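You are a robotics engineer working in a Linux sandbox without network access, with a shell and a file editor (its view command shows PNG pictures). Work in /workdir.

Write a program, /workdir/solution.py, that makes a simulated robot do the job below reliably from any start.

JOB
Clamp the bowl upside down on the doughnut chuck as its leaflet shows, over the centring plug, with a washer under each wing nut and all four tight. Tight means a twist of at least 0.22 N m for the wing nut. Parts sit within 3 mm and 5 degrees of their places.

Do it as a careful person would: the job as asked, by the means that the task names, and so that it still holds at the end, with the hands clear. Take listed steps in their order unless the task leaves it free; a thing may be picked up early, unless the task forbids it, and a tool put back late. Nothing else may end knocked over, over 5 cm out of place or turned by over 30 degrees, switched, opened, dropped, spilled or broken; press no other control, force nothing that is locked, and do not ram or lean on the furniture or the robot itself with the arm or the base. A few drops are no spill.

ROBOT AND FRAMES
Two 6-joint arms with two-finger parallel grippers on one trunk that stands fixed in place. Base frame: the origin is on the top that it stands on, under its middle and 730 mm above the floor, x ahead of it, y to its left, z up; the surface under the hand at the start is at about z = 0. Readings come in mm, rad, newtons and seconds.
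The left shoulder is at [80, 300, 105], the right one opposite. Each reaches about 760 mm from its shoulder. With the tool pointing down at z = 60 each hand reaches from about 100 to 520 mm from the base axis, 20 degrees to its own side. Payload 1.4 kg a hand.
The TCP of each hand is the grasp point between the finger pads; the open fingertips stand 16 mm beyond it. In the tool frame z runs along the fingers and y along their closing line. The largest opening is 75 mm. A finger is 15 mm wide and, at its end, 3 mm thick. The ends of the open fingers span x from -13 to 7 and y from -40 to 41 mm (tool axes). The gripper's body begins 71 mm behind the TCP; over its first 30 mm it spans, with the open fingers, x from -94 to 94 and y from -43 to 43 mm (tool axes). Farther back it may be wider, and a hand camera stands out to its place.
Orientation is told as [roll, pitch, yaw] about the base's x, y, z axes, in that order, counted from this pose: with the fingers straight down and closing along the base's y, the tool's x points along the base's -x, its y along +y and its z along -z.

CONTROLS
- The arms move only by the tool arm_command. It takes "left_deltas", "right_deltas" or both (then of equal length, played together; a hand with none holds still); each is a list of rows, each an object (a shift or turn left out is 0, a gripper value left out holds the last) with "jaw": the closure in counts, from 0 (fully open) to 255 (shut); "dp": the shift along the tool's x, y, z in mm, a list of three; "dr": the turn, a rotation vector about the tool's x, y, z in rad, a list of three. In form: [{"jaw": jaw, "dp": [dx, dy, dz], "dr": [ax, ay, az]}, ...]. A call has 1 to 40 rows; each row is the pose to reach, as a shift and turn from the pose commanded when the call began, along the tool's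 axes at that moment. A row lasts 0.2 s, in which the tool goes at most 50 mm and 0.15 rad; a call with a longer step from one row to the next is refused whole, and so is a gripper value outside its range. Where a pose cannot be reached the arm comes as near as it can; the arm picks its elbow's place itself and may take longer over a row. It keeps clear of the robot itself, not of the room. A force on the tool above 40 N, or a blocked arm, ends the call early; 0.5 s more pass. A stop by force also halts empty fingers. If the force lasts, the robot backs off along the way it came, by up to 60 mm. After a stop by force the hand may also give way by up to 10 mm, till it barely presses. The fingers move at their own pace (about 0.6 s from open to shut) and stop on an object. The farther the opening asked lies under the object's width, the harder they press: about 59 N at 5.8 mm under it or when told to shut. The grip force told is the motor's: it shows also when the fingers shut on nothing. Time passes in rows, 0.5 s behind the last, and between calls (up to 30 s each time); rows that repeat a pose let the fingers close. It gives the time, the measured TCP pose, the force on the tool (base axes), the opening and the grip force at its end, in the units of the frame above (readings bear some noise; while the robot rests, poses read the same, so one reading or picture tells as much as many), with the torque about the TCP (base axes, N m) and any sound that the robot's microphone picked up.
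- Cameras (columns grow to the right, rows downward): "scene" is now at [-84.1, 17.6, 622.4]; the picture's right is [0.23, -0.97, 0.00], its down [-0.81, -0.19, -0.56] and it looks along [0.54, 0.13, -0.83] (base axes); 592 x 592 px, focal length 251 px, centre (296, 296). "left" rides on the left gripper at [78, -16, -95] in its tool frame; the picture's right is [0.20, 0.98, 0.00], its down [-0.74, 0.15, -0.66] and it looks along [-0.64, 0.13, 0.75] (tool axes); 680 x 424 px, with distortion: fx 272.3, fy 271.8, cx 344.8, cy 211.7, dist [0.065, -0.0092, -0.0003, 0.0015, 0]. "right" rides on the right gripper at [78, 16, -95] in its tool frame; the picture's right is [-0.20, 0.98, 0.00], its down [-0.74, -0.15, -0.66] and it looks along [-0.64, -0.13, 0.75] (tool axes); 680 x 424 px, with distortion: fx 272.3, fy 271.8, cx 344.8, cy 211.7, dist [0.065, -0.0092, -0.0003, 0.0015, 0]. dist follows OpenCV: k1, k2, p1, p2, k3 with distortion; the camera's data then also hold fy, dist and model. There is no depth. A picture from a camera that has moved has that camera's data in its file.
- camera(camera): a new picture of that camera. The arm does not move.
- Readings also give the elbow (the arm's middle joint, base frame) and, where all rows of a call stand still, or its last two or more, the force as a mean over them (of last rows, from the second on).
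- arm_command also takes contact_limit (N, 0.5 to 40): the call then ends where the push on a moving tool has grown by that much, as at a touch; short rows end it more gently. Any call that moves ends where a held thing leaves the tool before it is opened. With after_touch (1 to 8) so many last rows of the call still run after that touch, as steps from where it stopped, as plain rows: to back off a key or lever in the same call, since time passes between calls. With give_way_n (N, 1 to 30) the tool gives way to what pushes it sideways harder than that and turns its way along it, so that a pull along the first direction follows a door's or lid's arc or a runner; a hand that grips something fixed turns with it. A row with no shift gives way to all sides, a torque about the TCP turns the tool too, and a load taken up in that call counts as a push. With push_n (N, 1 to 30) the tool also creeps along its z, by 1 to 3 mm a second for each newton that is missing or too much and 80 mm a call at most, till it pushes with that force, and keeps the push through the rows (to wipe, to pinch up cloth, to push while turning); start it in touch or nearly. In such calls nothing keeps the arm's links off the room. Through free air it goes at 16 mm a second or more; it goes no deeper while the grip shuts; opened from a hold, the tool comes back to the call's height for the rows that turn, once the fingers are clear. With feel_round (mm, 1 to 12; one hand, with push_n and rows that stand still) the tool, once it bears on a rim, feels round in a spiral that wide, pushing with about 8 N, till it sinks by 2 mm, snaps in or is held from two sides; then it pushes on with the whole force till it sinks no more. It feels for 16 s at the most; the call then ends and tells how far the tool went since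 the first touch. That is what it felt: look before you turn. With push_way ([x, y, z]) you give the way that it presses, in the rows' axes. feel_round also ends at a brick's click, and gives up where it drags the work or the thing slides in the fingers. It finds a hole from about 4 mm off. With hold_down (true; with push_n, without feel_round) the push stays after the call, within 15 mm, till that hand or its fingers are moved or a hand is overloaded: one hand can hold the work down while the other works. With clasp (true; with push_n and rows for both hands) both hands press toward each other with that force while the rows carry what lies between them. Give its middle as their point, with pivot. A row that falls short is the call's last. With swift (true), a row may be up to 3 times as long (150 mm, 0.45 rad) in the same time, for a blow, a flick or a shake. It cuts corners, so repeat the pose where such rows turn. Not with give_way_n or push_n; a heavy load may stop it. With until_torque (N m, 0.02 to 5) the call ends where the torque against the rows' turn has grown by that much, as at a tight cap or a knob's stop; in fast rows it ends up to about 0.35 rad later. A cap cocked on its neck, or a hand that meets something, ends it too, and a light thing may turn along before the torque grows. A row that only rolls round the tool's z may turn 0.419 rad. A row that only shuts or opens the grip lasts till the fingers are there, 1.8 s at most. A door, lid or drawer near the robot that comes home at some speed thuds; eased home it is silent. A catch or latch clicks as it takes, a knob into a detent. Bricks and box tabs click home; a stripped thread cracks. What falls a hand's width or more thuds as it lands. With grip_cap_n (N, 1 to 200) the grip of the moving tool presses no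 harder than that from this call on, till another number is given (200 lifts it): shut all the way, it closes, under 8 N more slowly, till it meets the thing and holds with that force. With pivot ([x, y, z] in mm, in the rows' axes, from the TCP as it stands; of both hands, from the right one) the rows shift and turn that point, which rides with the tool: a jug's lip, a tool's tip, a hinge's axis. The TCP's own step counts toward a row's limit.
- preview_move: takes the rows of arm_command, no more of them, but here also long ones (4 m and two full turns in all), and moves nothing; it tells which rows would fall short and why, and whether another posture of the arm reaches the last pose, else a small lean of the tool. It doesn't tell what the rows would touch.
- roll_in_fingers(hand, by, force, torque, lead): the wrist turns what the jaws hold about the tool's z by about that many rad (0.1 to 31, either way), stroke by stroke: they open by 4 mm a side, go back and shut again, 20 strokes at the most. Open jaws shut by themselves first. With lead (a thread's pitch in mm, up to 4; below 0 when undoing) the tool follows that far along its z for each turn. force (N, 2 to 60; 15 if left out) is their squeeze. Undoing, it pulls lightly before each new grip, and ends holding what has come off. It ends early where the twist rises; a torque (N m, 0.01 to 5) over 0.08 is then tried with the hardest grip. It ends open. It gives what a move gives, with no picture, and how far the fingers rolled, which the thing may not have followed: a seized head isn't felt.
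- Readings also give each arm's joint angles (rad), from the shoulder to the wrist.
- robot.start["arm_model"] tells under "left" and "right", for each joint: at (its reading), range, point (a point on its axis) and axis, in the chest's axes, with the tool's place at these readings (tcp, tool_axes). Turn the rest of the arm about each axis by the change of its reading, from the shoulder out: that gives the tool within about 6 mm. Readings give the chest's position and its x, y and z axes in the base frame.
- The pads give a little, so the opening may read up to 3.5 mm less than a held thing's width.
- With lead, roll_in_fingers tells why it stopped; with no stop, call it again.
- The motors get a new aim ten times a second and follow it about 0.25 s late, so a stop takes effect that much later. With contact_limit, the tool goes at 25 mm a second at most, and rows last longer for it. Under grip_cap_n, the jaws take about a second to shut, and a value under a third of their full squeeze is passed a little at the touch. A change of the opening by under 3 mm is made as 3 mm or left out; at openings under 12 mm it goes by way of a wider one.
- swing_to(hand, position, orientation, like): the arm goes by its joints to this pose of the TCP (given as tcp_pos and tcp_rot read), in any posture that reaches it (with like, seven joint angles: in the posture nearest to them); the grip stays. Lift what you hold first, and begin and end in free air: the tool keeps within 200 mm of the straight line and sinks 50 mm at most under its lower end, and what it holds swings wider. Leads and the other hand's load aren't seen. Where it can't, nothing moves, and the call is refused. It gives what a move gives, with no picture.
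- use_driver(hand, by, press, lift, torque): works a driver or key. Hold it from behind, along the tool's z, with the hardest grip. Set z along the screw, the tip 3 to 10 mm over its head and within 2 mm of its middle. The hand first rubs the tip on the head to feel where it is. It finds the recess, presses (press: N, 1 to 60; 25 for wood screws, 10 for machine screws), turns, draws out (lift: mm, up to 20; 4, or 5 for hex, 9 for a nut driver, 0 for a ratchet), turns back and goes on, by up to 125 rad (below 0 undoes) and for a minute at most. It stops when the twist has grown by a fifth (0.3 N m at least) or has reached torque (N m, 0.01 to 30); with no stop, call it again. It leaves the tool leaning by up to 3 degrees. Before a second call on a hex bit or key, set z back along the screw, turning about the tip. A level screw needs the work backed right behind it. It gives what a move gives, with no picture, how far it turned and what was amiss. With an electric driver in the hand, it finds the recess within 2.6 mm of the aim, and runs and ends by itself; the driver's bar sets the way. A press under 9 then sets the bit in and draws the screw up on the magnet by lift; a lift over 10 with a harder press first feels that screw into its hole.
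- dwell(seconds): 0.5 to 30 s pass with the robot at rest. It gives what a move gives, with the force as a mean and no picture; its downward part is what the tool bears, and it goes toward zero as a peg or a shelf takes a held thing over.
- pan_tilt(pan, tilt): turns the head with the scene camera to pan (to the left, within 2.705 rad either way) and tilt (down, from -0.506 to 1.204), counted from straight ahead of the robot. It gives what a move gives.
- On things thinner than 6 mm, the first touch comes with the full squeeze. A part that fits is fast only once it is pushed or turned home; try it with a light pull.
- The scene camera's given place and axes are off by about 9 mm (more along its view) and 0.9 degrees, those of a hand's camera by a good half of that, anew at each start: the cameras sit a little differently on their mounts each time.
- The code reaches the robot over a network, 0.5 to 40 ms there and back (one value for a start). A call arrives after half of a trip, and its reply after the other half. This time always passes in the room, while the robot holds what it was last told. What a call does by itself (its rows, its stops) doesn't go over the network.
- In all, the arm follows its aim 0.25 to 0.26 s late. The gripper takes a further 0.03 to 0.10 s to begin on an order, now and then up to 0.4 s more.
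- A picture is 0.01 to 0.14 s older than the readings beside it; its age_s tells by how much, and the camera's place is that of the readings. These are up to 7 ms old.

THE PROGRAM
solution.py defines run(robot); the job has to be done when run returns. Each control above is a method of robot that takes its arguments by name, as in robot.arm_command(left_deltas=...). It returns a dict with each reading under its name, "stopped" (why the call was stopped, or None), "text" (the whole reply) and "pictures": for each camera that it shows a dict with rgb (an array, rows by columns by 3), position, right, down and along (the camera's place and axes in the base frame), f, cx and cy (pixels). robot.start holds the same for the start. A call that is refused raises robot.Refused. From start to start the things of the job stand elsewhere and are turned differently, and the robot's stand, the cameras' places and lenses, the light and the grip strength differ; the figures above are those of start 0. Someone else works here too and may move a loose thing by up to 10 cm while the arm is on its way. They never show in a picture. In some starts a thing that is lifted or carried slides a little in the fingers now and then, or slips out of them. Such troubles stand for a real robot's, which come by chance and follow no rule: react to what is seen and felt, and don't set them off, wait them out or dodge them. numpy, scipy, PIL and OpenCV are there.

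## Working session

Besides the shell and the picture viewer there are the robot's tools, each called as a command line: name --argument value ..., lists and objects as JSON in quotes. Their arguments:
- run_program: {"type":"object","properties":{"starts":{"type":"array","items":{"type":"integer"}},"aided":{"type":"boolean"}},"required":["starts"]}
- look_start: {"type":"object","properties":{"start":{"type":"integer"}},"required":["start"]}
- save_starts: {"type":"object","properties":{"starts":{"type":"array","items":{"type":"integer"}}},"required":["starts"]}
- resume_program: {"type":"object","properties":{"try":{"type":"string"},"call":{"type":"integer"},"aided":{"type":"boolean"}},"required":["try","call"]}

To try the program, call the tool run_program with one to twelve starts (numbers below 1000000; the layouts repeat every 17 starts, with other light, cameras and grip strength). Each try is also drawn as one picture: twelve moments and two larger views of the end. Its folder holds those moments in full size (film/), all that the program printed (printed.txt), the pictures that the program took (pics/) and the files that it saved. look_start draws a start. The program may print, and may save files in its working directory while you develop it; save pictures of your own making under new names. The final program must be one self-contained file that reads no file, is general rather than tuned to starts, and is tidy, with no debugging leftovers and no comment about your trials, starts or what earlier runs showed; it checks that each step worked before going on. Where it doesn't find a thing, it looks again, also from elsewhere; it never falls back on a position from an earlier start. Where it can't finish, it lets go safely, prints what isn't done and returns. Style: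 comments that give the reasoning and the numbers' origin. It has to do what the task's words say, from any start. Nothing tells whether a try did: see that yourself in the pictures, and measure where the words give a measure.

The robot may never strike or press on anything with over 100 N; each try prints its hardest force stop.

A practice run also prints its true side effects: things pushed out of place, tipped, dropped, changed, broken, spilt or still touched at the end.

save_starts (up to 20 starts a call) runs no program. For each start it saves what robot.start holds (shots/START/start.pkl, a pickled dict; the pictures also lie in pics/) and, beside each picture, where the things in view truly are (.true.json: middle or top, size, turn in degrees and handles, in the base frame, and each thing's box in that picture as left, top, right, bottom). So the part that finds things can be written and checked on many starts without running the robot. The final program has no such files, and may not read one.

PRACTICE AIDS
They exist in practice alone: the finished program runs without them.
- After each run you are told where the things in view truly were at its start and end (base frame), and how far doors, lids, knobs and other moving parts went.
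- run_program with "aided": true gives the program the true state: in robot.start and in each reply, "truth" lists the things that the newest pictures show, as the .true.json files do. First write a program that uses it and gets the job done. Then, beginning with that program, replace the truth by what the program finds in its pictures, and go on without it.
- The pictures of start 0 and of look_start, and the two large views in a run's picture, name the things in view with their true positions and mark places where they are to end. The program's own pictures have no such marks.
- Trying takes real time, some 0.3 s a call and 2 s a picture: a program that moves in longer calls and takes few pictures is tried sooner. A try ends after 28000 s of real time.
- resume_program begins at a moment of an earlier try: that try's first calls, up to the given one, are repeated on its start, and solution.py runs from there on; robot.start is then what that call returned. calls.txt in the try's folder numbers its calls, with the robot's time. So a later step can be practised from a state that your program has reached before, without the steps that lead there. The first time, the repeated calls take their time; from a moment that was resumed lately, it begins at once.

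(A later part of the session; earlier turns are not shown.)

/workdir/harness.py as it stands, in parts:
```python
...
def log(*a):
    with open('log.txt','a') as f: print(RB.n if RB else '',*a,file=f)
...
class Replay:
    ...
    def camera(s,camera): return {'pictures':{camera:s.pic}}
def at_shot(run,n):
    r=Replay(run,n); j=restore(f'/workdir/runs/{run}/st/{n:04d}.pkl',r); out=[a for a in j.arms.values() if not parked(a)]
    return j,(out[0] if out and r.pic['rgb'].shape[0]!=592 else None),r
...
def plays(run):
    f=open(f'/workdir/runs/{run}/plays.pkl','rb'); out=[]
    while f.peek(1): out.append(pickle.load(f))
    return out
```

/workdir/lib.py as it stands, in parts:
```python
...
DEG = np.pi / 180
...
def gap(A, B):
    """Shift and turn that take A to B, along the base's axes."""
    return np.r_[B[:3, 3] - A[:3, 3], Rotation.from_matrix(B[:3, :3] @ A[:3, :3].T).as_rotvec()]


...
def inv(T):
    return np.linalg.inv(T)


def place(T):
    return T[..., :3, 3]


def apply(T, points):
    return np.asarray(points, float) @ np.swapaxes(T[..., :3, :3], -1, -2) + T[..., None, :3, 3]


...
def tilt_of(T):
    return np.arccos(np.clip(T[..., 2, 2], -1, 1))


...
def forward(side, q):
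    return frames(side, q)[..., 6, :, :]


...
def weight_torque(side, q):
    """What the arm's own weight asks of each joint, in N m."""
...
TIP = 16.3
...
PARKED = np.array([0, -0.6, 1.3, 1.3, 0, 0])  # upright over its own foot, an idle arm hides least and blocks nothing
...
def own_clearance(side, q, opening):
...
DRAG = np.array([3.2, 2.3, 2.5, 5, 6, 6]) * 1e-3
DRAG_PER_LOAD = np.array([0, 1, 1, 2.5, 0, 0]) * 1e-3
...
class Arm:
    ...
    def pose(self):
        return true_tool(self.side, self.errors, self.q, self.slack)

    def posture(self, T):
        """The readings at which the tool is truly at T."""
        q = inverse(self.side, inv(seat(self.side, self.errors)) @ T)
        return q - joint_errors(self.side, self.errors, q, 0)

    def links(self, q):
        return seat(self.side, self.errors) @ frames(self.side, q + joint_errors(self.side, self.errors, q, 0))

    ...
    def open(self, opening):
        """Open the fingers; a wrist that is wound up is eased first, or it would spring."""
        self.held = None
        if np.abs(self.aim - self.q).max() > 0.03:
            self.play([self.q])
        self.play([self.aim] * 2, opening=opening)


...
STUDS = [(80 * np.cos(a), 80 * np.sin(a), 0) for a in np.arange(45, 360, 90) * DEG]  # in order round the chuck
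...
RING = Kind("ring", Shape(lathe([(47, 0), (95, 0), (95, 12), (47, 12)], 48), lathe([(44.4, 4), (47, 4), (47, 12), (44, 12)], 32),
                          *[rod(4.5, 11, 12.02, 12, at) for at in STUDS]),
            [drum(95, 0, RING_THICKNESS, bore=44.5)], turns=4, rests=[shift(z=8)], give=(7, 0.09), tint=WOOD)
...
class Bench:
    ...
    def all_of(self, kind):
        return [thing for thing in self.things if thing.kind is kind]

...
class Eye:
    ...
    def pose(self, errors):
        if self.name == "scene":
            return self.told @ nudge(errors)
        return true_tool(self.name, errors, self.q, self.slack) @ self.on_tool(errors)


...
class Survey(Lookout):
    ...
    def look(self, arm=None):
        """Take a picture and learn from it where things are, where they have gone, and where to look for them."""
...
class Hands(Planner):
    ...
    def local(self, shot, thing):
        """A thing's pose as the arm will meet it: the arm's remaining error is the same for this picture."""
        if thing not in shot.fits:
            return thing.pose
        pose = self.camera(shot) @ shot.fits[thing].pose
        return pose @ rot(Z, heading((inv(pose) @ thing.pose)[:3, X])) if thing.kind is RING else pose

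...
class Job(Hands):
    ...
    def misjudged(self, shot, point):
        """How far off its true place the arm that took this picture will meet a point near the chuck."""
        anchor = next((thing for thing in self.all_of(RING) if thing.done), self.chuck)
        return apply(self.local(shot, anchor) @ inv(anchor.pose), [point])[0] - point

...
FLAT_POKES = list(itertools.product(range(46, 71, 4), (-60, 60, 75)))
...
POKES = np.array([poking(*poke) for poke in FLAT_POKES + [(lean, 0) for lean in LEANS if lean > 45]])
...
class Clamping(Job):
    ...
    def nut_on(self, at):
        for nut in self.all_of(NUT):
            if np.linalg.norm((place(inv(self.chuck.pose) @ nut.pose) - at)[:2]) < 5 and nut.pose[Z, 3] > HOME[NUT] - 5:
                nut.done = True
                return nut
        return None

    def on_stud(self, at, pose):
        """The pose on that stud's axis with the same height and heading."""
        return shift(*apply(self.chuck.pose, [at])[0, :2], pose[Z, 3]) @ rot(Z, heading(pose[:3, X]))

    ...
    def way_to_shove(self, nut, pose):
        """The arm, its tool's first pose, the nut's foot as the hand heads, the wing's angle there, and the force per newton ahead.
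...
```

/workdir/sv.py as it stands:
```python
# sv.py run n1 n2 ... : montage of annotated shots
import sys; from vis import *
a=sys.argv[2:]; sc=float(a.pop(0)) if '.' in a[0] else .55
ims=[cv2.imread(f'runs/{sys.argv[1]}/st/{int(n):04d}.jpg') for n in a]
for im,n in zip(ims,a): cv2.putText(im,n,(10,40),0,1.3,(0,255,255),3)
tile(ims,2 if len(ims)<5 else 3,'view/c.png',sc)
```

View /workdir/view/c.png

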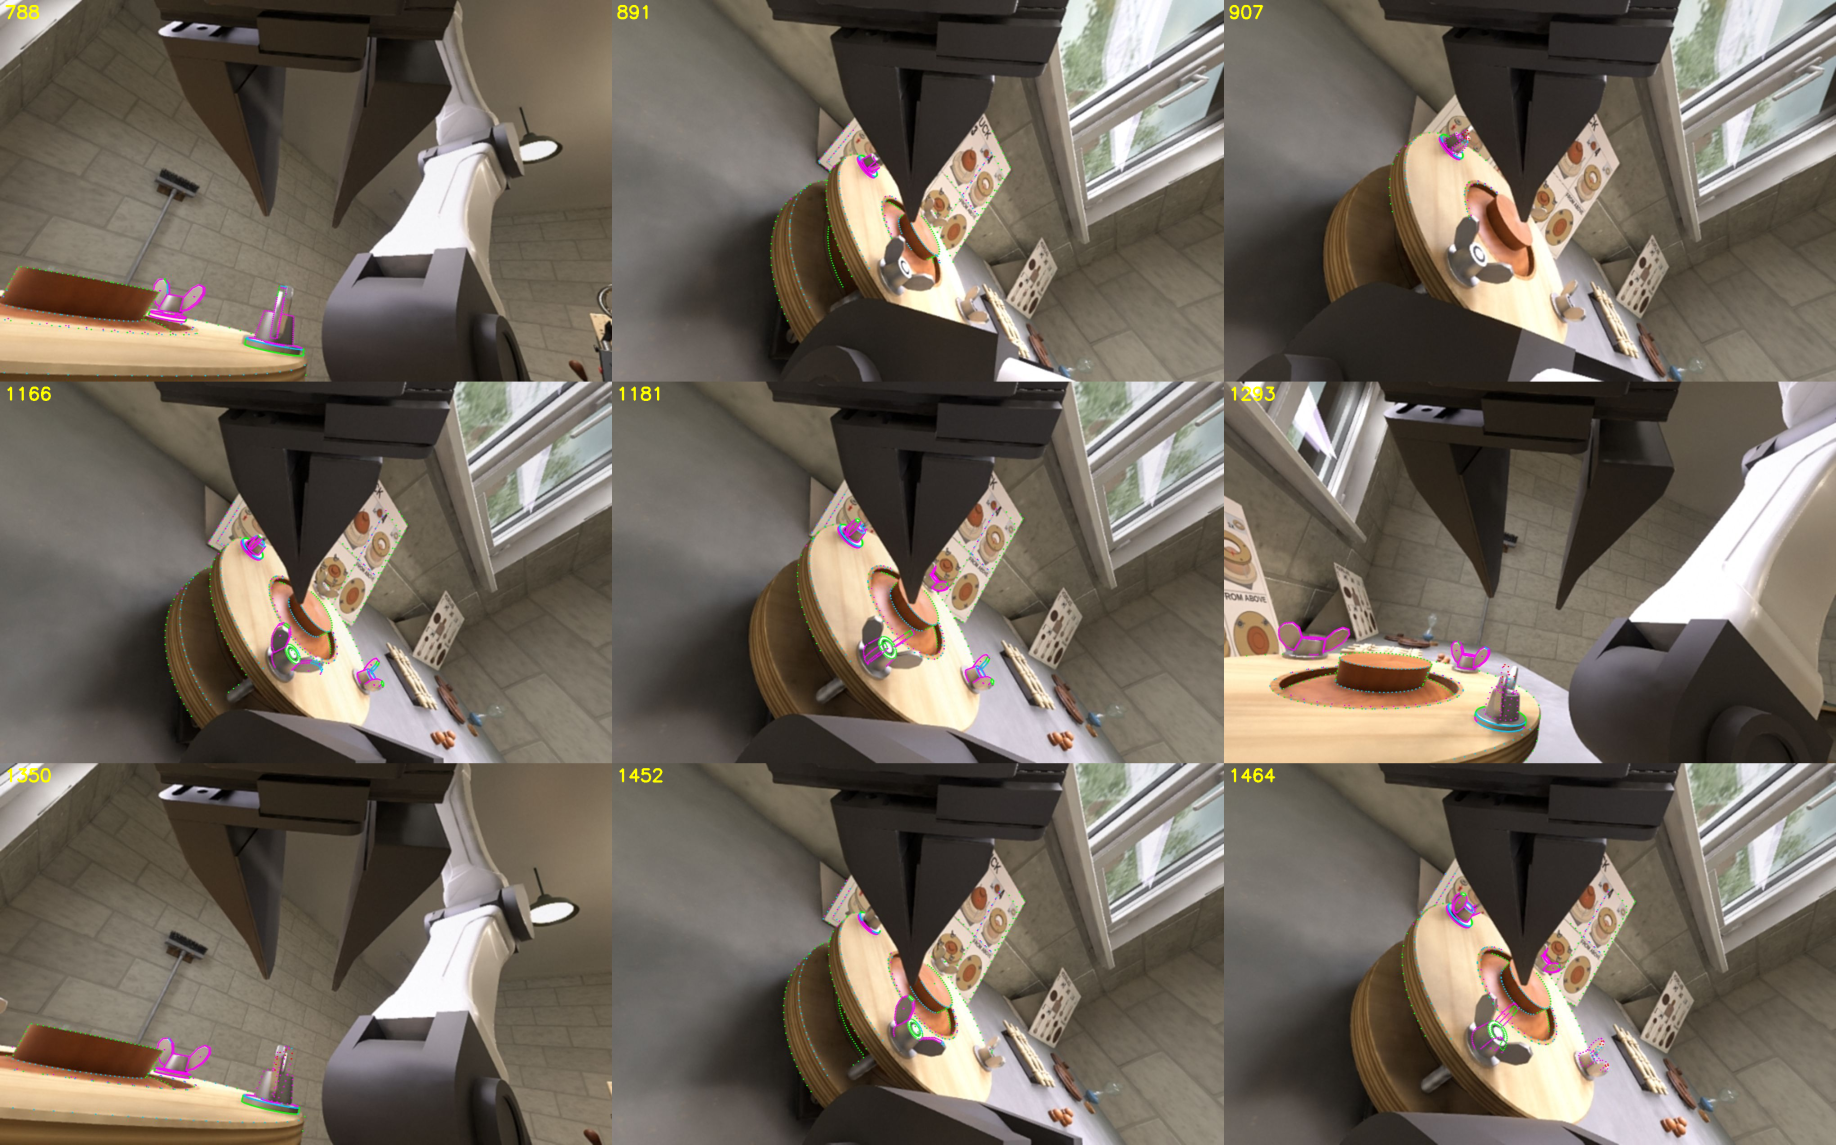

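```bash
cd /workdir; cat > t72.py <<'EOF'
from harness import *
for n in (891,1014,1166,1394,1452,1556):
    j,arm,r=at_shot('073_start73',n); nut=j.nut_on(STUDS[0]); ring=j.all_of(RING)[0]; p0=nut.pose.copy()
    shot=j.look(arm)
    print(n,'nut',place(p0).round(1),place(nut.pose).round(1),'mis',j.misjudged(shot,place(p0)).round(1),'ring',place(ring.pose).round(1),f'{tilt_of(ring.pose)/DEG:.1f}',(gap(ring.pose,j.local(shot,ring))*[1,1,1,57,57,57]).round(1),'tool',place(arm.pose).round(1))
    for t,f in shot.fits.items(): print('     ',t.kind.name,round(f.merit,2),(gap(t.pose,j.camera(shot)@f.pose)*[1,1,1,57,57,57]).round(1))
EOF
python3 t72.py; python3 sv.py 073_start73 .7 1166 1452
```

```text
891 nut [ 149.  -328.7   93.8] [ 149.  -328.7   93.8] mis [ 0.6 -0.6  0.6] ring [ 205.5 -385.    79.1] 0.6 [ 0.4 -0.4 -0.5  0.5  0.5 -0. ] tool [ 159.1 -291.3  137. ]
      ring 0.61 [ 0.4 -0.4 -0.5  0.5  0.5  0. ]
      leaflet 0.48 [-0.  -0.9 -0.5  0.3  0.2 -0.2]
      bowl 0.61 [-0.3  0.6 -0.5 -0.4 -0.3  0. ]
      chuck 0.5 [-0.4  0.6  0.  -0.4 -0.2  0. ]
      washer 0.5 [ 0.4 -0.3 -0.3 -0.1 -0.2  0. ]
      wing nut 0.3 [ 0.   0.  -0.  -0.1  0.  -0. ]
1014 nut [ 149.1 -328.3   93.6] [ 149.  -328.3   93.6] mis [ 0.4 -0.   1.1] ring [ 205.8 -385.1   78.9] 0.4 [ 0.3  0.   0.3  0.3  0.5 -0. ] tool [ 178.4 -320.   132.5]
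      ring 0.79 [0.3 0.  0.3 0.3 0.5 0. ]
      bowl 0.63 [ 0.   0.  -0.2  0.1  0.5 -0. ]
      washer 0.68 [-0.2  0.3 -0.  -0.1  0.1 -0. ]
      washer 0.62 [-0.2 -0.2 -0.7 -0.3  1.1 -0. ]
      wing nut 0.35 [ 0.  -0.3  0.1 -0.   0.3  0. ]
      wing nut 0.4 [-0.2 -0.1 -0.  -0.  -0.2  0. ]
      wing nut 0.57 [ 0.3  0.5  0.1 -0.3  0.2  0.1]
1166 nut [ 149.1 -328.3   93.6] [ 149.  -328.3   93.3] mis [ 0.3 -0.1  0.1] ring [ 206.1 -385.2   78.9] 0.2 [ 0.2  0.  -0.7  0.4  0.3 -0. ] tool [ 162.3 -293.4  144.2]
      ring 0.71 [ 0.2  0.  -0.7  0.4  0.3  0. ]
      leaflet 0.49 [ 0.1 -0.6 -0.8  0.3  0.2 -0.1]
      bowl 0.7 [ 0.2 -0.4 -1.1 -0.3 -0.2  0. ]
      chuck 0.52 [-0.3  0.5 -0.  -0.5 -0.2 -0. ]
      washer 0.47 [-0.2  0.3 -0.1 -0.3 -0.6  0. ]
      wing nut 0.31 [ 0.1 -0.1 -0.1 -0.2 -0.1  0.1]
      wing nut 0.5 [ 0.1  0.1 -0.3 -0.6 -0.1  0.2]
      wing nut 0.29 [ 0.1  0.  -0.1 -0.1 -0.  -0.1]
1394 nut [ 149.3 -328.3   93.9] [ 149.3 -328.3   93.9] mis [ 0.5 -0.1  0.4] ring [ 206.6 -385.5   78.8] 0.1 [ 0.4 -0.  -0.3  0.3  0.3 -0. ] tool [ 159.4 -289.9  144.9]
      ring 0.65 [ 0.4 -0.  -0.3  0.3  0.3  0. ]
      bowl 0.7 [-0.3  0.6 -0.2 -0.4 -0.2  0. ]
      leaflet 0.51 [ 0.4 -0.8 -0.6  0.3  0.3 -0.1]
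      chuck 0.51 [-0.2  0.3  0.  -0.3  0.   0. ]
      washer 0.47 [ 0.   0.1 -0.  -0.1 -0.1  0. ]
      wing nut 0.3 [-0.1  0.2  0.1 -0.   0.2 -0.1]
1452 nut [ 149.3 -328.7   93.9] [ 149.  -328.6   93.5] mis [-0.5 -0.5  0.3] ring [ 206.4 -385.3   78.8] 0.0 [-0.5 -0.4  0.1  0.2 -0.   0. ] tool [ 163.6 -295.9  135.5]
      ring 0.72 [-0.5 -0.4  0.1  0.2 -0.   0. ]
      bowl 0.65 [-1.   0.4  0.1 -0.2 -0.4  0. ]
      leaflet 0.45 [-0.6 -0.7  0.3  0.2  0.  -0.3]
      chuck 0.5 [-0.4 -0.1 -0.2 -0.  -0.4 -0. ]
      washer 0.6 [ 0.3 -0.3 -0.2  0.2 -0.2  0. ]
      wing nut 0.67 [-0.3 -0.  -0.1 -0.2 -0.5 -0. ]
1556 nut [ 149.  -328.4   93.5] [ 149.  -328.4   93.5] mis [-0.2  0.8  0.4] ring [ 206.4 -385.5   78.6] 0.1 [-0.3  0.8  0.3 -0.   0.1  0. ] tool [ 176.3 -316.8  129.9]
      ring 0.88 [-0.3  0.8  0.3 -0.   0.1  0. ]
      bowl 0.57 [-0.5  0.7 -0.4 -0.3 -0.1  0. ]
      washer 0.56 [ 0.   0.2 -0.   0.   0.6 -0. ]
      washer 0.65 [-0.1  0.4  0.3  0.2  0.5  0. ]
      washer 0.6 [-0.1 -0.2 -0.6 -1.5 -0.3  0. ]
      wing nut 0.46 [-0.3  0.5  0.  -0.  -0.5  0. ]
      wing nut 0.39 [-0.   0.1 -0.  -0.1 -0.2  0. ]
      wing nut 0.54 [-0.1  0.4  0.2 -0.2  0.1  0.1]
```

View /workdir/view/c.png

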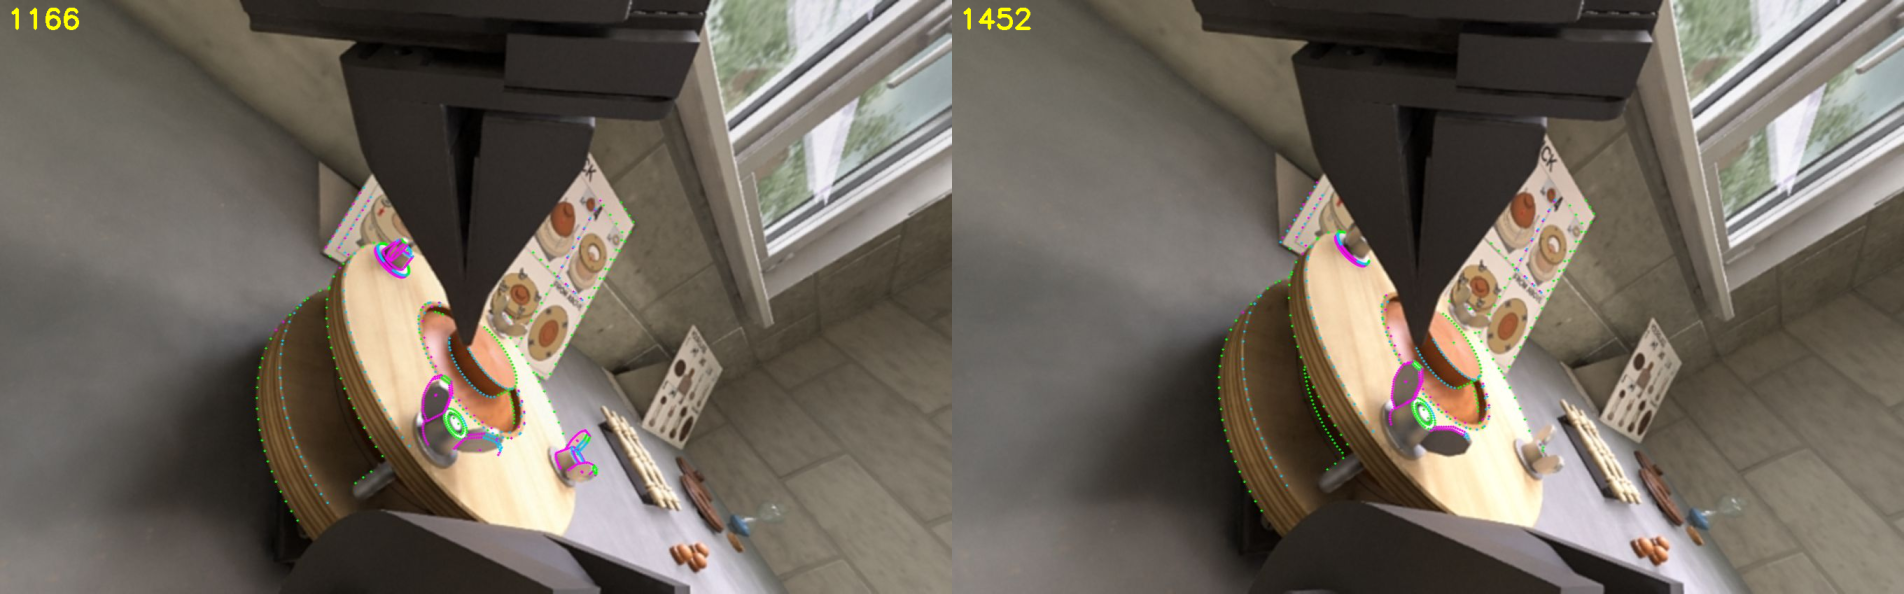

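```bash
cd /workdir; cat > t73.py <<'EOF'
from harness import *
j,arm,r=at_shot('073_start73',1166); a=j.arms['left']
def tip(q): return apply(a.links(q)[6],[(0,0,TIP)])[0].round(1)
for n,side,qb,ab,ps,aim,q,st,who in plays('073_start73'):
    if side=='left' and (1160<=n<=1181 or 1450<=n<=1458): print(n,who,'aim',tip(aim),'at',tip(q),'lag',((aim-q)*1e3).round(0),'q',q.round(2))
j,arm,r=at_shot('073_start73',1166); nut=j.nut_on(STUDS[0])
for a in j.arms.values(): a.unlucky=[]
arm,start,foot,wing,force=j.way_to_shove(nut,j.on_stud(STUDS[0],nut.pose)); print(apply(start,[(0,0,TIP)]),arm.posture(start), [k for k,p in enumerate(POKES) if np.allclose((inv(foot)@start)[:3,:3],p[:3,:3])],FLAT_POKES)
print(own_clearance('left',arm.posture(start),0))
EOF
python3 t73.py
```

```text
1162 open aim [260.5 305.  381.1] at [259.9 306.2 383.3] lag [-61.  -5.  13.  -7. -58. -19.] q [ 0.13 -0.59  1.26  1.32  0.13  0.05]
1163 open aim [260.5 305.  381.1] at [260.  306.1 384.9] lag [-54.  -8.  22.  -9. -50. -16.] q [ 0.12 -0.58  1.25  1.32  0.12  0.05]
1164 follow aim [ 163.7 -306.2  117. ] at [ 162.5 -306.2  134. ] lag [ 3. 24. 11. -9.  6. -4.] q [-1.34  0.65  1.14  0.34  0.16 -0.9 ]
1165 open aim [ 163.7 -306.2  117. ] at [ 162.6 -306.   133.9] lag [  3.  24.  11. -10.   5.  -4.] q [-1.33  0.65  1.14  0.34  0.16 -0.9 ]
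1167 follow aim [ 163.5 -304.3   97.3] at [ 162.9 -304.8  112.7] lag [ 3. 22. 10. -9.  7. -4.] q [-1.33  0.65  1.21  0.28  0.16 -0.9 ]
1168 settle aim [ 164.  -304.4  104.7] at [ 162.  -305.4  113.1] lag [  3.   1.  31. -28.  -2.  -9.] q [-1.34  0.65  1.21  0.27  0.16 -0.9 ]
1169 settle aim [ 163.6 -303.9  103.9] at [ 163.6 -304.5  109.8] lag [ -1.  -0.  23. -20.  -5. -10.] q [-1.34  0.65  1.22  0.27  0.15 -0.9 ]
1170 settle aim [ 163.2 -304.5  104.9] at [ 163.4 -304.9  109.6] lag [  0.   0.  18. -16.  -1. -11.] q [-1.34  0.65  1.22  0.26  0.15 -0.91]
1171 settle aim [ 163.1 -304.4  104.9] at [ 163.4 -304.9  109.6] lag [  0.   0.  18. -16.   0.  -8.] q [-1.34  0.65  1.22  0.26  0.15 -0.91]
1172 follow aim [ 164.7 -307.4  100.9] at [ 164.  -307.1  112.7] lag [ 2. 21. -0. -2.  5. -1.] q [-1.33  0.67  1.18  0.29  0.17 -0.9 ]
1173 follow aim [ 163.7 -312.7  102.8] at [ 163.1 -312.2  114.7] lag [  1.  16.  12. -15.   1.  -4.] q [-1.34  0.68  1.15  0.3   0.17 -0.91]
1174 follow aim [ 163.9 -315.1  100.6] at [ 164.6 -315.1  111.9] lag [-0. 17.  5. -5.  2. -3.] q [-1.33  0.71  1.12  0.32  0.17 -0.9 ]
1175 follow aim [ 163.8 -320.8  102.8] at [ 165.8 -319.9  113.9] lag [ -3.  14.  13. -15.   0. -10.] q [-1.33  0.72  1.09  0.33  0.17 -0.9 ]
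1176 follow aim [ 162.6 -323.4  100.4] at [ 164.2 -323.5  112.3] lag [ -2.  16.   8.  -4.  -0. -10.] q [-1.34  0.75  1.05  0.35  0.16 -0.9 ]
1177 follow aim [ 164.5 -327.7  101.3] at [ 165.5 -327.5  113.8] lag [ -2.  10.  23. -21.  -3. -12.] q [-1.34  0.77  1.    0.37  0.17 -0.9 ]
1178 follow aim [ 164.5 -333.8  102.8] at [ 165.8 -332.9  114. ] lag [ -2.  13.  15. -17.   1.  -8.] q [-1.34  0.79  0.97  0.37  0.16 -0.91]
1179 follow aim [ 164.  -327.5  113. ] at [ 165.4 -328.1  108.8] lag [  1. -13.  16. -14.  11.  -4.] q [-1.34  0.77  1.01  0.36  0.16 -0.91]
1180 follow aim [ 165.6 -328.   123.4] at [ 166.4 -327.7  129.1] lag [-2. 11. -4.  5. -0. -0.] q [-1.34  0.78  0.93  0.44  0.16 -0.91]
1451 follow aim [ 165.7 -308.8  117.2] at [ 163.3 -308.4  125.1] lag [ 4. 17. -7.  5.  2. -0.] q [-1.33  0.67  1.13  0.34  0.18 -0.9 ]
1453 follow aim [ 164.8 -307.3   99.3] at [ 163.9 -307.7  109.8] lag [ 2. 14.  7. -6.  1.  0.] q [-1.33  0.67  1.18  0.29  0.18 -0.9 ]
1454 settle aim [ 165.4 -307.4  105.1] at [ 165.2 -307.6  106.4] lag [ 0. -0.  5. -4.  0.  0.] q [-1.33  0.67  1.2   0.28  0.17 -0.9 ]
1455 follow aim [ 163.9 -310.7  101.5] at [ 164.4 -309.9  106.3] lag [ 1. 14. -9.  4.  7.  0.] q [-1.33  0.69  1.16  0.3   0.17 -0.9 ]
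1456 follow aim [ 164.7 -313.2  101.5] at [ 165.7 -312.6  105.6] lag [-2.  9. -3.  1.  1. -2.] q [-1.33  0.71  1.14  0.31  0.17 -0.9 ]
1457 follow aim [ 163.9 -316.1  101.4] at [ 165.3 -314.8  105.2] lag [-2. 12. -9.  5.  1. -4.] q [-1.33  0.72  1.12  0.32  0.17 -0.9 ]
1458 follow aim [ 164.3 -318.1  101.1] at [ 165.5 -316.1  104.6] lag [-3. 12. -9.  0. -1. -4.] q [-1.33  0.73  1.1   0.33  0.17 -0.9 ]
[[ 163.27 -304.66  106.53]] [-1.33  0.66  1.22  0.27  0.17 -0.91] [3] [(46, -60), (46, 60), (46, 75), (50, -60), (50, 60), (50, 75), (54, -60), (54, 60), (54, 75), (58, -60), (58, 60), (58, 75), (62, -60), (62, 60), (62, 75), (66, -60), (66, 60), (66, 75), (70, -60), (70, 60), (70, 75)]
20.24175706189
```

```bash
cd /workdir; cat > t74.py <<'EOF'
from harness import *
import matplotlib; matplotlib.use('Agg'); import matplotlib.pyplot as plt
EOF
python3 t74.py 2>&1 | tail -1; cat > t74.py <<'EOF'
from harness import *
import sys
for run in sys.argv[1:]:
    P=plays(run); print(run)
    stops=[l.split()[0] for l in open(f'runs/{run}/log.txt',errors='ignore') if '  >' in l and ('stopped' in l or 'out of reach' in l)]
    print(' stops',stops[:30])
    for s in ('left','right'):
        rows=[]
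        for n,side,qb,ab,ps,aim,q,st,who in P:
            if side!=s or who!='follow' or np.abs(aim-ab).max()<0.5 or np.abs(q-PARKED).max()<.2: continue
            drag=DRAG+DRAG_PER_LOAD*np.abs(weight_torque(side,q))
            want=aim-st-drag*np.clip((ps[-1]-(ps[-2] if len(ps)>1 else qb))/0.004,-1,1)
            g=gap(forward(side,q),forward(side,want)); rows.append((n,*g[:3],np.linalg.norm(g[3:])*1e3))
        r=np.array(rows)
        print(' ',s,' '.join(f'{int(x[0])}:{np.linalg.norm(x[1:4]):.0f}' for x in r[::max(1,len(r)//45)]))
EOF
python3 t74.py 073_start73 071_start51 072_start48 070_start44
```

```text
ModuleNotFoundError: No module named 'matplotlib'
073_start73
 stops ['106', '325', '472', '1410']
  left 8:5 11:4 13:4 15:5 18:10 21:1 23:4 44:4 48:6 52:2 62:2 64:1 92:5 285:4 295:5 302:5 337:6 341:5 342:4 343:3 344:5 345:7 346:3 347:8 348:17 349:4 350:4 351:3 352:5 466:5 473:4 560:3 573:6 582:7 593:5 677:13 774:15 889:8 962:9 1012:4 1064:3 1113:4 1164:7 1223:8 1280:15 1336:11 1392:16 1451:3 1502:5 1554:5
  right 27:5 32:4 37:6 41:5 59:1 73:2 77:1 85:2 89:6 97:3 101:2 112:2 116:1 120:6 124:3 128:2 146:3 159:5 172:5 191:6 203:3 216:2 232:2 245:3 263:3 305:3 327:5 388:3 403:4 407:2 418:5 426:6 483:1 496:6 504:5 613:3 629:4 708:2 727:1 746:4 791:4 836:3 869:5 943:6 997:3 1050:4 1099:5 1139:3 1184:4 1238:7 1295:3 1352:3 1416:4 1466:3 1518:3 1566:2
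071_start51
 stops ['190', '934', '1039', '1198']
  left 9:2 17:1 52:5 70:3 78:6 157:3 194:7 218:4 250:13 295:6 321:1 341:4 405:5 524:47 675:6 719:3 747:6 751:6 755:6 768:8 772:5 776:6 780:5 784:6 788:5 798:2 802:4 806:2 810:4 817:6 827:4 831:4 835:4 839:4 848:1 855:2 859:4 863:5 873:2 879:4 883:4 904:8 1021:2 1078:3 1100:1 1202:1 1264:2
  right 22:4 24:4 26:4 29:6 31:12 33:6 35:4 43:5 49:3 61:6 81:6 85:1 93:2 105:20 108:3 112:2 120:5 122:11 124:10 126:8 128:3 130:5 143:2 198:8 234:4 292:5 366:4 368:6 375:17 427:3 436:7 442:65 448:3 477:3 486:4 493:6 582:2 588:4 595:1 603:8 616:40 622:3 649:3 651:2 655:5 678:6 680:3 682:1 691:2 693:1 891:10 908:5 925:8 938:1 940:3 953:6 994:7 1069:8 1141:7 1157:8 1184:2 1227:9
072_start48
 stops []
  left 7:5 9:1 11:5 13:4 15:5 17:1 19:7 51:4 66:14 75:3 88:9 99:9 111:7 116:1 127:1 130:3 132:4 136:5 138:1 307:4 318:6 325:2 390:5 396:5 403:4 468:5 477:4 484:6 570:9 577:4
  right 24:2 26:6 28:4 30:4 32:6 35:3 41:3 43:4 45:5 47:3 56:6 58:3 60:4 62:4 71:5 80:7 83:2 85:8 92:6 95:4 103:8 105:5 107:5 119:6 121:5 123:2 141:3 143:3 145:2 155:4 166:2 168:5 170:4 172:4 184:4 194:2 196:4 198:3 207:4 217:7 219:3 226:3 238:4 248:2 258:5 260:5 269:1 279:2 281:4 290:4 302:4 328:4 339:4 345:8 351:3 353:4 406:5 418:4 430:6 436:2 438:5 488:4 495:2 504:9 510:7 512:2 514:6 552:4 560:5 567:2 585:5 587:2 598:3 608:7 614:2 616:6 654:6 682:2 696:4 722:4 738:3 751:4
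070_start44
 stops ['551']
  left 8:5 11:2 13:7 15:2 17:5 20:4 22:8 43:2 49:6 55:1 59:1 61:1 63:2 65:2 73:3 75:4 77:2 127:6 129:3 139:5 160:4 167:5 233:9 250:3 252:1 254:3 256:3 258:2 260:3 274:3 282:4 291:5 298:9 306:2 308:5 316:4 323:9 334:5 345:5 354:7 376:3 384:5 391:2 459:5 471:3 478:2 557:5 561:3 568:7 581:5 585:2 593:6 595:3 599:9 601:6 609:5 615:4 617:3 619:3 701:2 710:4 995:2 1120:3 1217:5
  right 26:4 32:2 36:4 40:2 68:4 81:3 105:4 114:4 157:2 191:3 214:2 240:5 245:1 263:5 267:4 271:5 286:5 302:4 313:6 329:13 342:1 395:4 414:17 422:1 449:1 492:2 505:2 534:3 546:3 578:6 606:2 622:4 636:2 644:6 659:3 720:1 735:2 746:1 760:2 807:4 848:2 883:5 917:2 954:2 985:3 1029:6 1075:2 1106:2 1168:2 1193:8 1252:2
```

```bash
cd /workdir; grep -a "  >" runs/073_start73/log.txt | cut -c1-260 | head; cat > t75.py <<'EOF'
from harness import *
import sys
run,s,lo,hi=sys.argv[1],sys.argv[2],int(sys.argv[3]),int(sys.argv[4])
for n,side,qb,ab,ps,aim,q,st,who in plays(run):
    if side==s and lo<=n<=hi: 
        g=gap(forward(side,q),forward(side,aim-st)); print(n,who,'q',q.round(2),'lag',((aim-q-st)*1e3).round(0),'gap',g[:3].round(1),(g[3:]*1e3).round(0))
EOF
python3 t75.py 073_start73 left 385 790 | cut -c1-170 | awk 'NR%1==0' | head -90
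```

```text
106   > ['stopped in row 4 (right hand): the held thing left the tool; the commanded pose is now the measured one'] [-0.009, -0.597, 0.0, 1.297, 1.304, 1.557, -0.002] [-1.578, -0.054, 0.0, 2.079, 0.953, 1.604, -0.094]
325   > ["right hand out of reach, approached as far as the arm can: row 4 (row 4: the arm would meet the robot's body; short by 4.0 mm and 0.017 rad)"] [0.014, -0.602, 0.0, 1.304, 1.306, 1.585, 0.009] [-0.204, -0.798, 0.0, 2.3, 1.4, 1.7, 0.311]
472   > ["left hand out of reach, approached as far as the arm can: row 4 (row 4: the arm would meet the robot's body; short by 6.0 mm and 0.0 rad)"] [0.904, 0.127, 0.0, 2.276, 1.243, 1.459, 0.052] [-0.002, -0.6, 0.0, 1.3, 1.302, 1.569, -0.002]
1410   > ['left hand out of reach, approached as far as the arm can: row 1 (row 1: the arm would meet the other arm; short by 4.0 mm and 0.017 rad)'] [1.349, 0.613, 0.0, 1.382, 0.0, 1.459, 0.96] [-0.007, -0.6, 0.0, 1.306, 1.3, 1.567, 0.002]
386 follow q [-0.01 -0.6   1.3   1.3  -0.    0.  ] lag [ 7. -5.  1.  2.  5. -4.] gap [-1.6  0.4  0.1] [-6. -2.  5.]
465 open q [-0.01 -0.6   1.3   1.3  -0.01 -0.  ] lag [14. -5.  0.  1. 12.  1.] gap [-1.5  0.6  0.5] [-5. -4.  3.]
466 follow q [-0.9   0.1   2.24  1.26  0.12 -0.06] lag [-9. -0. 12.  6. -4. -8.] gap [-3.7  3.5  0. ] [18.  6. -4.]
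467 open q [-0.9   0.11  2.24  1.26  0.12 -0.06] lag [-8. -1.  6.  5. -2. -6.] gap [-2.6  1.9  0.4] [11.  3. -3.]
469 follow q [-0.9   0.16  2.31  1.14  0.12 -0.05] lag [-4.  4.  4. -3. -2.  1.] gap [-0.7  0.9 -1. ] [ 4.  1. -5.]
470 follow q [-0.91  0.2   2.33  1.09  0.12 -0.06] lag [ -1.  16.  13. -26.  -2.  -1.] gap [-0.7  1.1 -5.9] [ 4.  0. -1.]
471 shut q [-0.91  0.21  2.34  1.1   0.11 -0.06] lag [ -0.   5.   5. -29.   9.  -2.] gap [ 0.8 -3.8 -4.8] [-20.  -6.   6.]
472 follow q [-0.9   0.13  2.28  1.24  0.11 -0.05] lag [ 0.  0.  0. -2. -0.  0.] gap [ 0.2 -0.2 -0.3] [-1. -1. -0.]
473 follow q [-1.23  0.43  1.68  0.13 -0.12 -0.11] lag [  2.  18.   2. -20.   8.  -1.] gap [ 0.5 -2.7 -7.3] [-1.  6. -4.]
475 follow q [-1.23  0.52  1.61  0.2  -0.13 -0.12] lag [-3. 18.  5. -8. -7. -9.] gap [-0.9  0.2 -9.5] [12.  6.  8.]
476 follow q [-1.23  0.53  1.63  0.17 -0.13 -0.12] lag [ -1.  21.  13. -18.  -1.  -6.] gap [ -1.3   1.1 -13.3] [13.  9.  3.]
477 open q [-1.23  0.53  1.64  0.15 -0.13 -0.12] lag [-1. 20.  4. -7. -1. -7.] gap [ -1.1   0.6 -10.9] [14.  9.  4.]
478 follow q [-1.23  0.48  1.54  0.3  -0.13 -0.12] lag [ 0. -5. -6. -1.  2. -0.] gap [ 0.3 -1.6  4.8] [-11.  -2.  -1.]
480 follow q [ 0.06 -0.6   1.28  1.31  0.06  0.02] lag [-56.  -4.  21. -14. -56. -16.] gap [ 2.6 -1.4 -3.1] [8. 3. 2.]
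558 open q [ 0.09 -0.6   1.27  1.32  0.09  0.02] lag [-32.   1.   7.  -3. -30.  -7.] gap [ 1.3 -0.9 -1.8] [ 5.  5. -1.]
559 open q [ 0.1  -0.6   1.27  1.32  0.1   0.03] lag [-47.   1.  10.  -7. -47. -14.] gap [ 2.1 -1.1 -2. ] [6. 5. 1.]
560 follow q [-1.45  0.63  1.24  1.29  0.12 -1.07] lag [-1. -9. 17. -6.  9. -4.] gap [-2.3  2.2  0. ] [2. 9. 3.]
561 open q [-1.46  0.63  1.25  1.29  0.11 -1.07] lag [ 1. -9. 14. -6. 10. -4.] gap [-1.3  1.3  0.8] [-2. 10.  5.]
563 follow q [-1.45  0.64  1.34  1.18  0.12 -1.07] lag [ 5. 24.  7. -8. 11.  2.] gap [ -0.1   1.4 -10. ] [20. 14.  3.]
564 settle q [-1.45  0.64  1.34  1.18  0.12 -1.07] lag [  2.  16.   2. -12.   2.   0.] gap [ 0.5 -1.1 -6.6] [6. 3. 2.]
565 settle q [-1.45  0.64  1.34  1.18  0.12 -1.07] lag [ 5. 19. -1. -9. 10.  0.] gap [ 0.4 -1.2 -6.6] [ 8. 11.  4.]
566 settle q [-1.45  0.65  1.34  1.18  0.12 -1.07] lag [ 4. 18.  1. -7.  2.  0.] gap [ 1.5 -0.3 -7.1] [11.  3.  4.]
567 settle q [-1.45  0.64  1.34  1.18  0.12 -1.07] lag [ 5. 22. -0. -1. 12.  2.] gap [-0.   1.  -7.7] [19. 14.  3.]
568 settle q [-1.45  0.65  1.33  1.19  0.12 -1.07] lag [ -0.  14.  10. -14.   0.  -2.] gap [-0.2  0.4 -7.8] [10.  1.  1.]
569 follow q [-1.45  0.66  1.37  1.14  0.12 -1.07] lag [  3.  19.  21. -16.   6.   4.] gap [ -0.4   3.9 -11.9] [22.  9. -1.]
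570 shut q [-1.45  0.66  1.37  1.13  0.13 -1.07] lag [  1.  19.  16. -14.  -2.   4.] gap [  0.3   2.9 -11. ] [19.  1. -3.]
571 follow q [-1.45  0.63  1.25  1.29  0.13 -1.07] lag [ 0. -7. -4. -3.  0.  1.] gap [ 0.3 -1.8  3.4] [-14.  -1.  -1.]
573 follow q [-1.16  0.47  1.5   0.97 -0.16  1.48] lag [ -1.  21.  -0. -13.  -3.  -3.] gap [ 0.8 -2.1 -7.9] [8. 1. 2.]
575 follow q [-1.06  0.5   1.54  0.9   0.08  1.55] lag [  3.  22.  12. -15.   8.   6.] gap [ -0.6   1.3 -12.4] [14. 15. -4.]
576 follow q [-1.06  0.5   1.57  0.86  0.08  1.55] lag [ 1. 25.  5. -7.  4. -1.] gap [ -1.1   1.7 -11.9] [19. 15.  1.]
577 open q [-1.06  0.5   1.57  0.86  0.08  1.55] lag [ 2. 22.  6. -9.  5. -1.] gap [ -0.5   1.3 -10.6] [14. 13.  2.]
578 follow q [-1.07  0.47  1.45  1.02  0.07  1.55] lag [ 2. -7.  1. -5.  2.  1.] gap [ 1.1 -0.8  2.9] [-11.  -4.   1.]
580 follow q [-1.33  0.29  1.72  0.63 -0.34  1.73] lag [ -0.  -3.  17. -19.  -6.   9.] gap [ 0.5  0.4 -1.9] [ -0. -10.  -5.]
582 follow q [-0.95  0.06  2.11  0.16  0.12  0.14] lag [  0.  29.  -8. -12.   4.  -5.] gap [ 1.6 -3.5 -6.7] [ 4. 11.  0.]
584 follow q [-0.96  0.09  2.24 -0.04  0.09  0.08] lag [ -1.  23.  16. -22.   1.  -7.] gap [ -1.9   1.4 -11.6] [11. 15.  3.]
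585 settle q [-0.96  0.09  2.23 -0.03  0.1   0.08] lag [ -2.  21.   1. -11.   3.   0.] gap [-0.9 -1.3 -7.1] [ 8.  8. -4.]
586 settle q [-0.95  0.1   2.24 -0.04  0.1   0.08] lag [ -1.  20.  -1. -13.  -0.  -1.] gap [ 0.6 -1.7 -5.4] [ 4.  3. -1.]
587 settle q [-0.96  0.1   2.23 -0.04  0.1   0.08] lag [  2.  16.   1. -15.   9.   0.] gap [ 0.5 -1.6 -4.5] [-2.  6. -5.]
588 settle q [-0.95  0.1   2.23 -0.04  0.1   0.08] lag [ -2.  17.   0. -16.  -1.  -0.] gap [ 0.5 -2.1 -4.5] [ 1.  0. -2.]
589 settle q [-0.96  0.1   2.23 -0.04  0.1   0.08] lag [  2.  19.   0. -18.   8.  -0.] gap [ 0.7 -2.2 -4.8] [-2.  5. -4.]
590 follow q [-0.96  0.12  2.26 -0.1   0.09  0.08] lag [  0.  20.  15. -20.  -1.  -1.] gap [ -1.4   2.1 -10.2] [12.  9.  1.]
591 shut q [-0.96  0.12  2.27 -0.11  0.09  0.08] lag [-0. 18.  9. -9.  0. -1.] gap [-1.6  2.  -9.1] [15. 11.  0.]
592 follow q [-0.95  0.04  2.17  0.07  0.09  0.08] lag [-1. -2. -5. -0.  2. -0.] gap [ 0.3 -1.5  2.6] [-7. -2. -2.]
593 follow q [-1.12  0.48  1.64  0.84  0.64 -1.64] lag [ -6.  17.   5. -18.   6.  -6.] gap [-2.4 -2.1 -6.8] [ 4.  9. -2.]
595 follow q [-1.08  0.57  1.76  0.64  0.82 -1.64] lag [ 4. 27.  4. -1. 12.  7.] gap [-0.8  2.5 -9.6] [17. 22. -2.]
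596 follow q [-1.08  0.58  1.77  0.62  0.82 -1.64] lag [ 2. 29.  4. -1.  9.  4.] gap [ -1.1   2.6 -10.8] [21. 21. -2.]
597 open q [-1.08  0.58  1.77  0.63  0.83 -1.64] lag [  1.  29.   3. -11.   3.   4.] gap [ -0.5   1.1 -11.1] [15. 11. -2.]
598 follow q [-1.08  0.51  1.7   0.77  0.83 -1.63] lag [ 0. -5. -1. -6.  2.  0.] gap [ 0.6 -1.1  2.6] [-11.  -4.   0.]
600 follow q [ 0.07 -0.6   1.28  1.31  0.07  0.02] lag [-69.  -5.  17. -12. -71. -22.] gap [ 1.8 -1.6 -2.2] [9. 1. 5.]
675 open q [ 0.12 -0.59  1.27  1.31  0.12  0.03] lag [-52.  -1.   9.  -1. -50. -10.] gap [ 0.5 -1.5 -2.7] [11.  9. -2.]
676 open q [ 0.11 -0.59  1.27  1.32  0.11  0.03] lag [-41.  -4.  14.  -7. -36. -10.] gap [ 1.  -1.8 -2.5] [ 5.  5. -4.]
677 follow q [-1.34  0.71  1.04  0.24  0.52  0.31] lag [ -0.  18.  -1. -13.   5.  -1.] gap [-0.3 -3.1 -8.3] [ 4.  4. -5.]
678 open q [-1.34  0.71  1.04  0.24  0.52  0.31] lag [ -0.  18.  -1. -13.   5.  -1.] gap [-0.4 -3.1 -8.3] [ 4.  4. -5.]
680 follow q [-1.34  0.73  1.17  0.08  0.52  0.31] lag [  3.  22.  14. -13.   7.   0.] gap [  0.6   0.1 -16.7] [21.  8. -4.]
681 settle q [-1.34  0.73  1.17  0.07  0.52  0.31] lag [ -1.  -0.  26. -20.  -2.  -7.] gap [-0.9  1.4 -7.7] [8. 7. 3.]
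682 settle q [-1.34  0.73  1.17  0.07  0.52  0.3 ] lag [  1.   0.  24. -20.  10.  -6.] gap [-1.2  1.7 -7. ] [ 6. 11. -5.]
683 settle q [-1.34  0.73  1.18  0.07  0.52  0.3 ] lag [ -0.  -0.  20. -17.   1.  -0.] gap [-0.7  0.9 -5.4] [ 3.  1. -2.]
684 shut q [-1.35  0.73  1.18  0.07  0.52  0.31] lag [  2.  -0.  20. -20.   1.  -3.] gap [ 0.8  0.9 -5. ] [1. 3. 2.]
685 follow q [-1.33  0.76  1.12  0.13  0.59  0.37] lag [  5.  22. -13.   9.  18.   3.] gap [ 1.1 -0.5 -8.8] [ 15.  10. -11.]
686 follow q [-1.3   0.86  0.93  0.31  0.74  0.49] lag [ 4. 14.  5. -8. 10.  2.] gap [ 1.  -0.1 -8.9] [ 8.  6. -6.]
687 follow q [-1.29  0.9   0.83  0.39  0.78  0.54] lag [  4.  10.  17. -19.  14.   2.] gap [ 0.8  0.2 -9.8] [ 6.  9. -9.]
688 open q [-1.29  0.91  0.83  0.39  0.78  0.54] lag [  5.   9.  18. -18.  16.  -1.] gap [ 0.7  0.5 -9.2] [ 6. 11. -9.]
689 follow q [-1.29  0.96  0.55  0.62  0.78  0.54] lag [  1.  13.  17. -15.   3.  -1.] gap [  0.9  -1.5 -12. ] [14.  6. -1.]
691 follow q [ 0.06 -0.6   1.29  1.3   0.06  0.02] lag [-56.   4.   6.  -2. -57. -19.] gap [ 1.9 -1.5 -2.1] [6. 9. 4.]
772 open q [ 0.09 -0.6   1.29  1.3   0.08  0.03] lag [-32.   0.   2.  -1. -28.  -6.] gap [ 0.4 -1.4 -0.4] [ 5.  1. -4.]
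773 open q [ 0.09 -0.6   1.29  1.3   0.08  0.03] lag [-31.   0.   2.  -1. -27.  -6.] gap [ 0.4 -1.4 -0.4] [ 5.  1. -4.]
774 follow q [-1.25  0.75  1.19 -0.16  0.92  0.3 ] lag [  0.  12.  14. -11.  10.  -2.] gap [ -1.4   0.7 -11.2] [ 16.   9. -10.]
775 open q [-1.25  0.75  1.19 -0.16  0.93  0.3 ] lag [  1.  12.  14. -11.   9.  -3.] gap [ -0.9   0.9 -11. ] [16.  9. -8.]
777 follow q [-1.25  0.79  1.3  -0.3   0.93  0.3 ] lag [  1.  25.   8. -12.   9.  -4.] gap [ -0.6   0.4 -16.3] [22. 12. -7.]
778 settle q [-1.25  0.78  1.3  -0.29  0.93  0.31] lag [ 0. 22. -1. -5.  9. -1.] gap [ -0.7  -0.4 -11.8] [15.  8. -8.]
779 settle q [-1.25  0.79  1.3  -0.29  0.93  0.3 ] lag [ -0.  23.   2. -15.  -1.  -9.] gap [  0.2  -1.4 -11.8] [14. 10.  2.]
780 settle q [-1.25  0.79  1.29 -0.29  0.93  0.3 ] lag [ -0.  24.   1. -13.   1. -11.] gap [  0.   -1.3 -12.8] [18. 12.  1.]
781 shut q [-1.25  0.79  1.29 -0.29  0.93  0.3 ] lag [ -0.  24.   1. -14.   1. -11.] gap [ -0.1  -1.3 -12.5] [16. 12.  0.]
782 follow q [-1.24  0.83  1.21 -0.2   1.01  0.36] lag [ 3. 26. -7. -9. 12. -0.] gap [  0.8  -1.1 -10.8] [ 9.  7. -9.]
783 follow q [-1.22  0.95  0.96  0.05  1.15  0.49] lag [ 1. 22. -3. -4. 10.  5.] gap [ -0.1  -0.4 -10.8] [ 9.  6. -9.]
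784 follow q [-1.21  1.    0.84  0.17  1.19  0.56] lag [  3.  31. -24.  22.  19.  17.] gap [  0.2   0.2 -11.2] [ 12.   7. -17.]
785 open q [-1.21  1.    0.83  0.19  1.18  0.57] lag [  0.  -0.  11. -23.   8. -10.] gap [-0.6  0.1 -0.8] [-5.  5. -5.]
786 open q [-1.21  1.    0.83  0.18  1.18  0.56] lag [  1.   2.   7. -10.   9.  -6.] gap [-0.5  0.8 -1.8] [ 1.  6. -6.]
787 follow q [-1.21  1.02  0.63  0.35  1.18  0.56] lag [ 2. 20.  2.  1.  2.  0.] gap [  1.3  -0.9 -12.8] [21.  9.  0.]
789 follow q [ 0.05 -0.6   1.28  1.31  0.06  0.02] lag [-52.  -4.  23. -10. -55. -23.] gap [ 2.  -1.2 -4.6] [ 2. 10.  8.]
```

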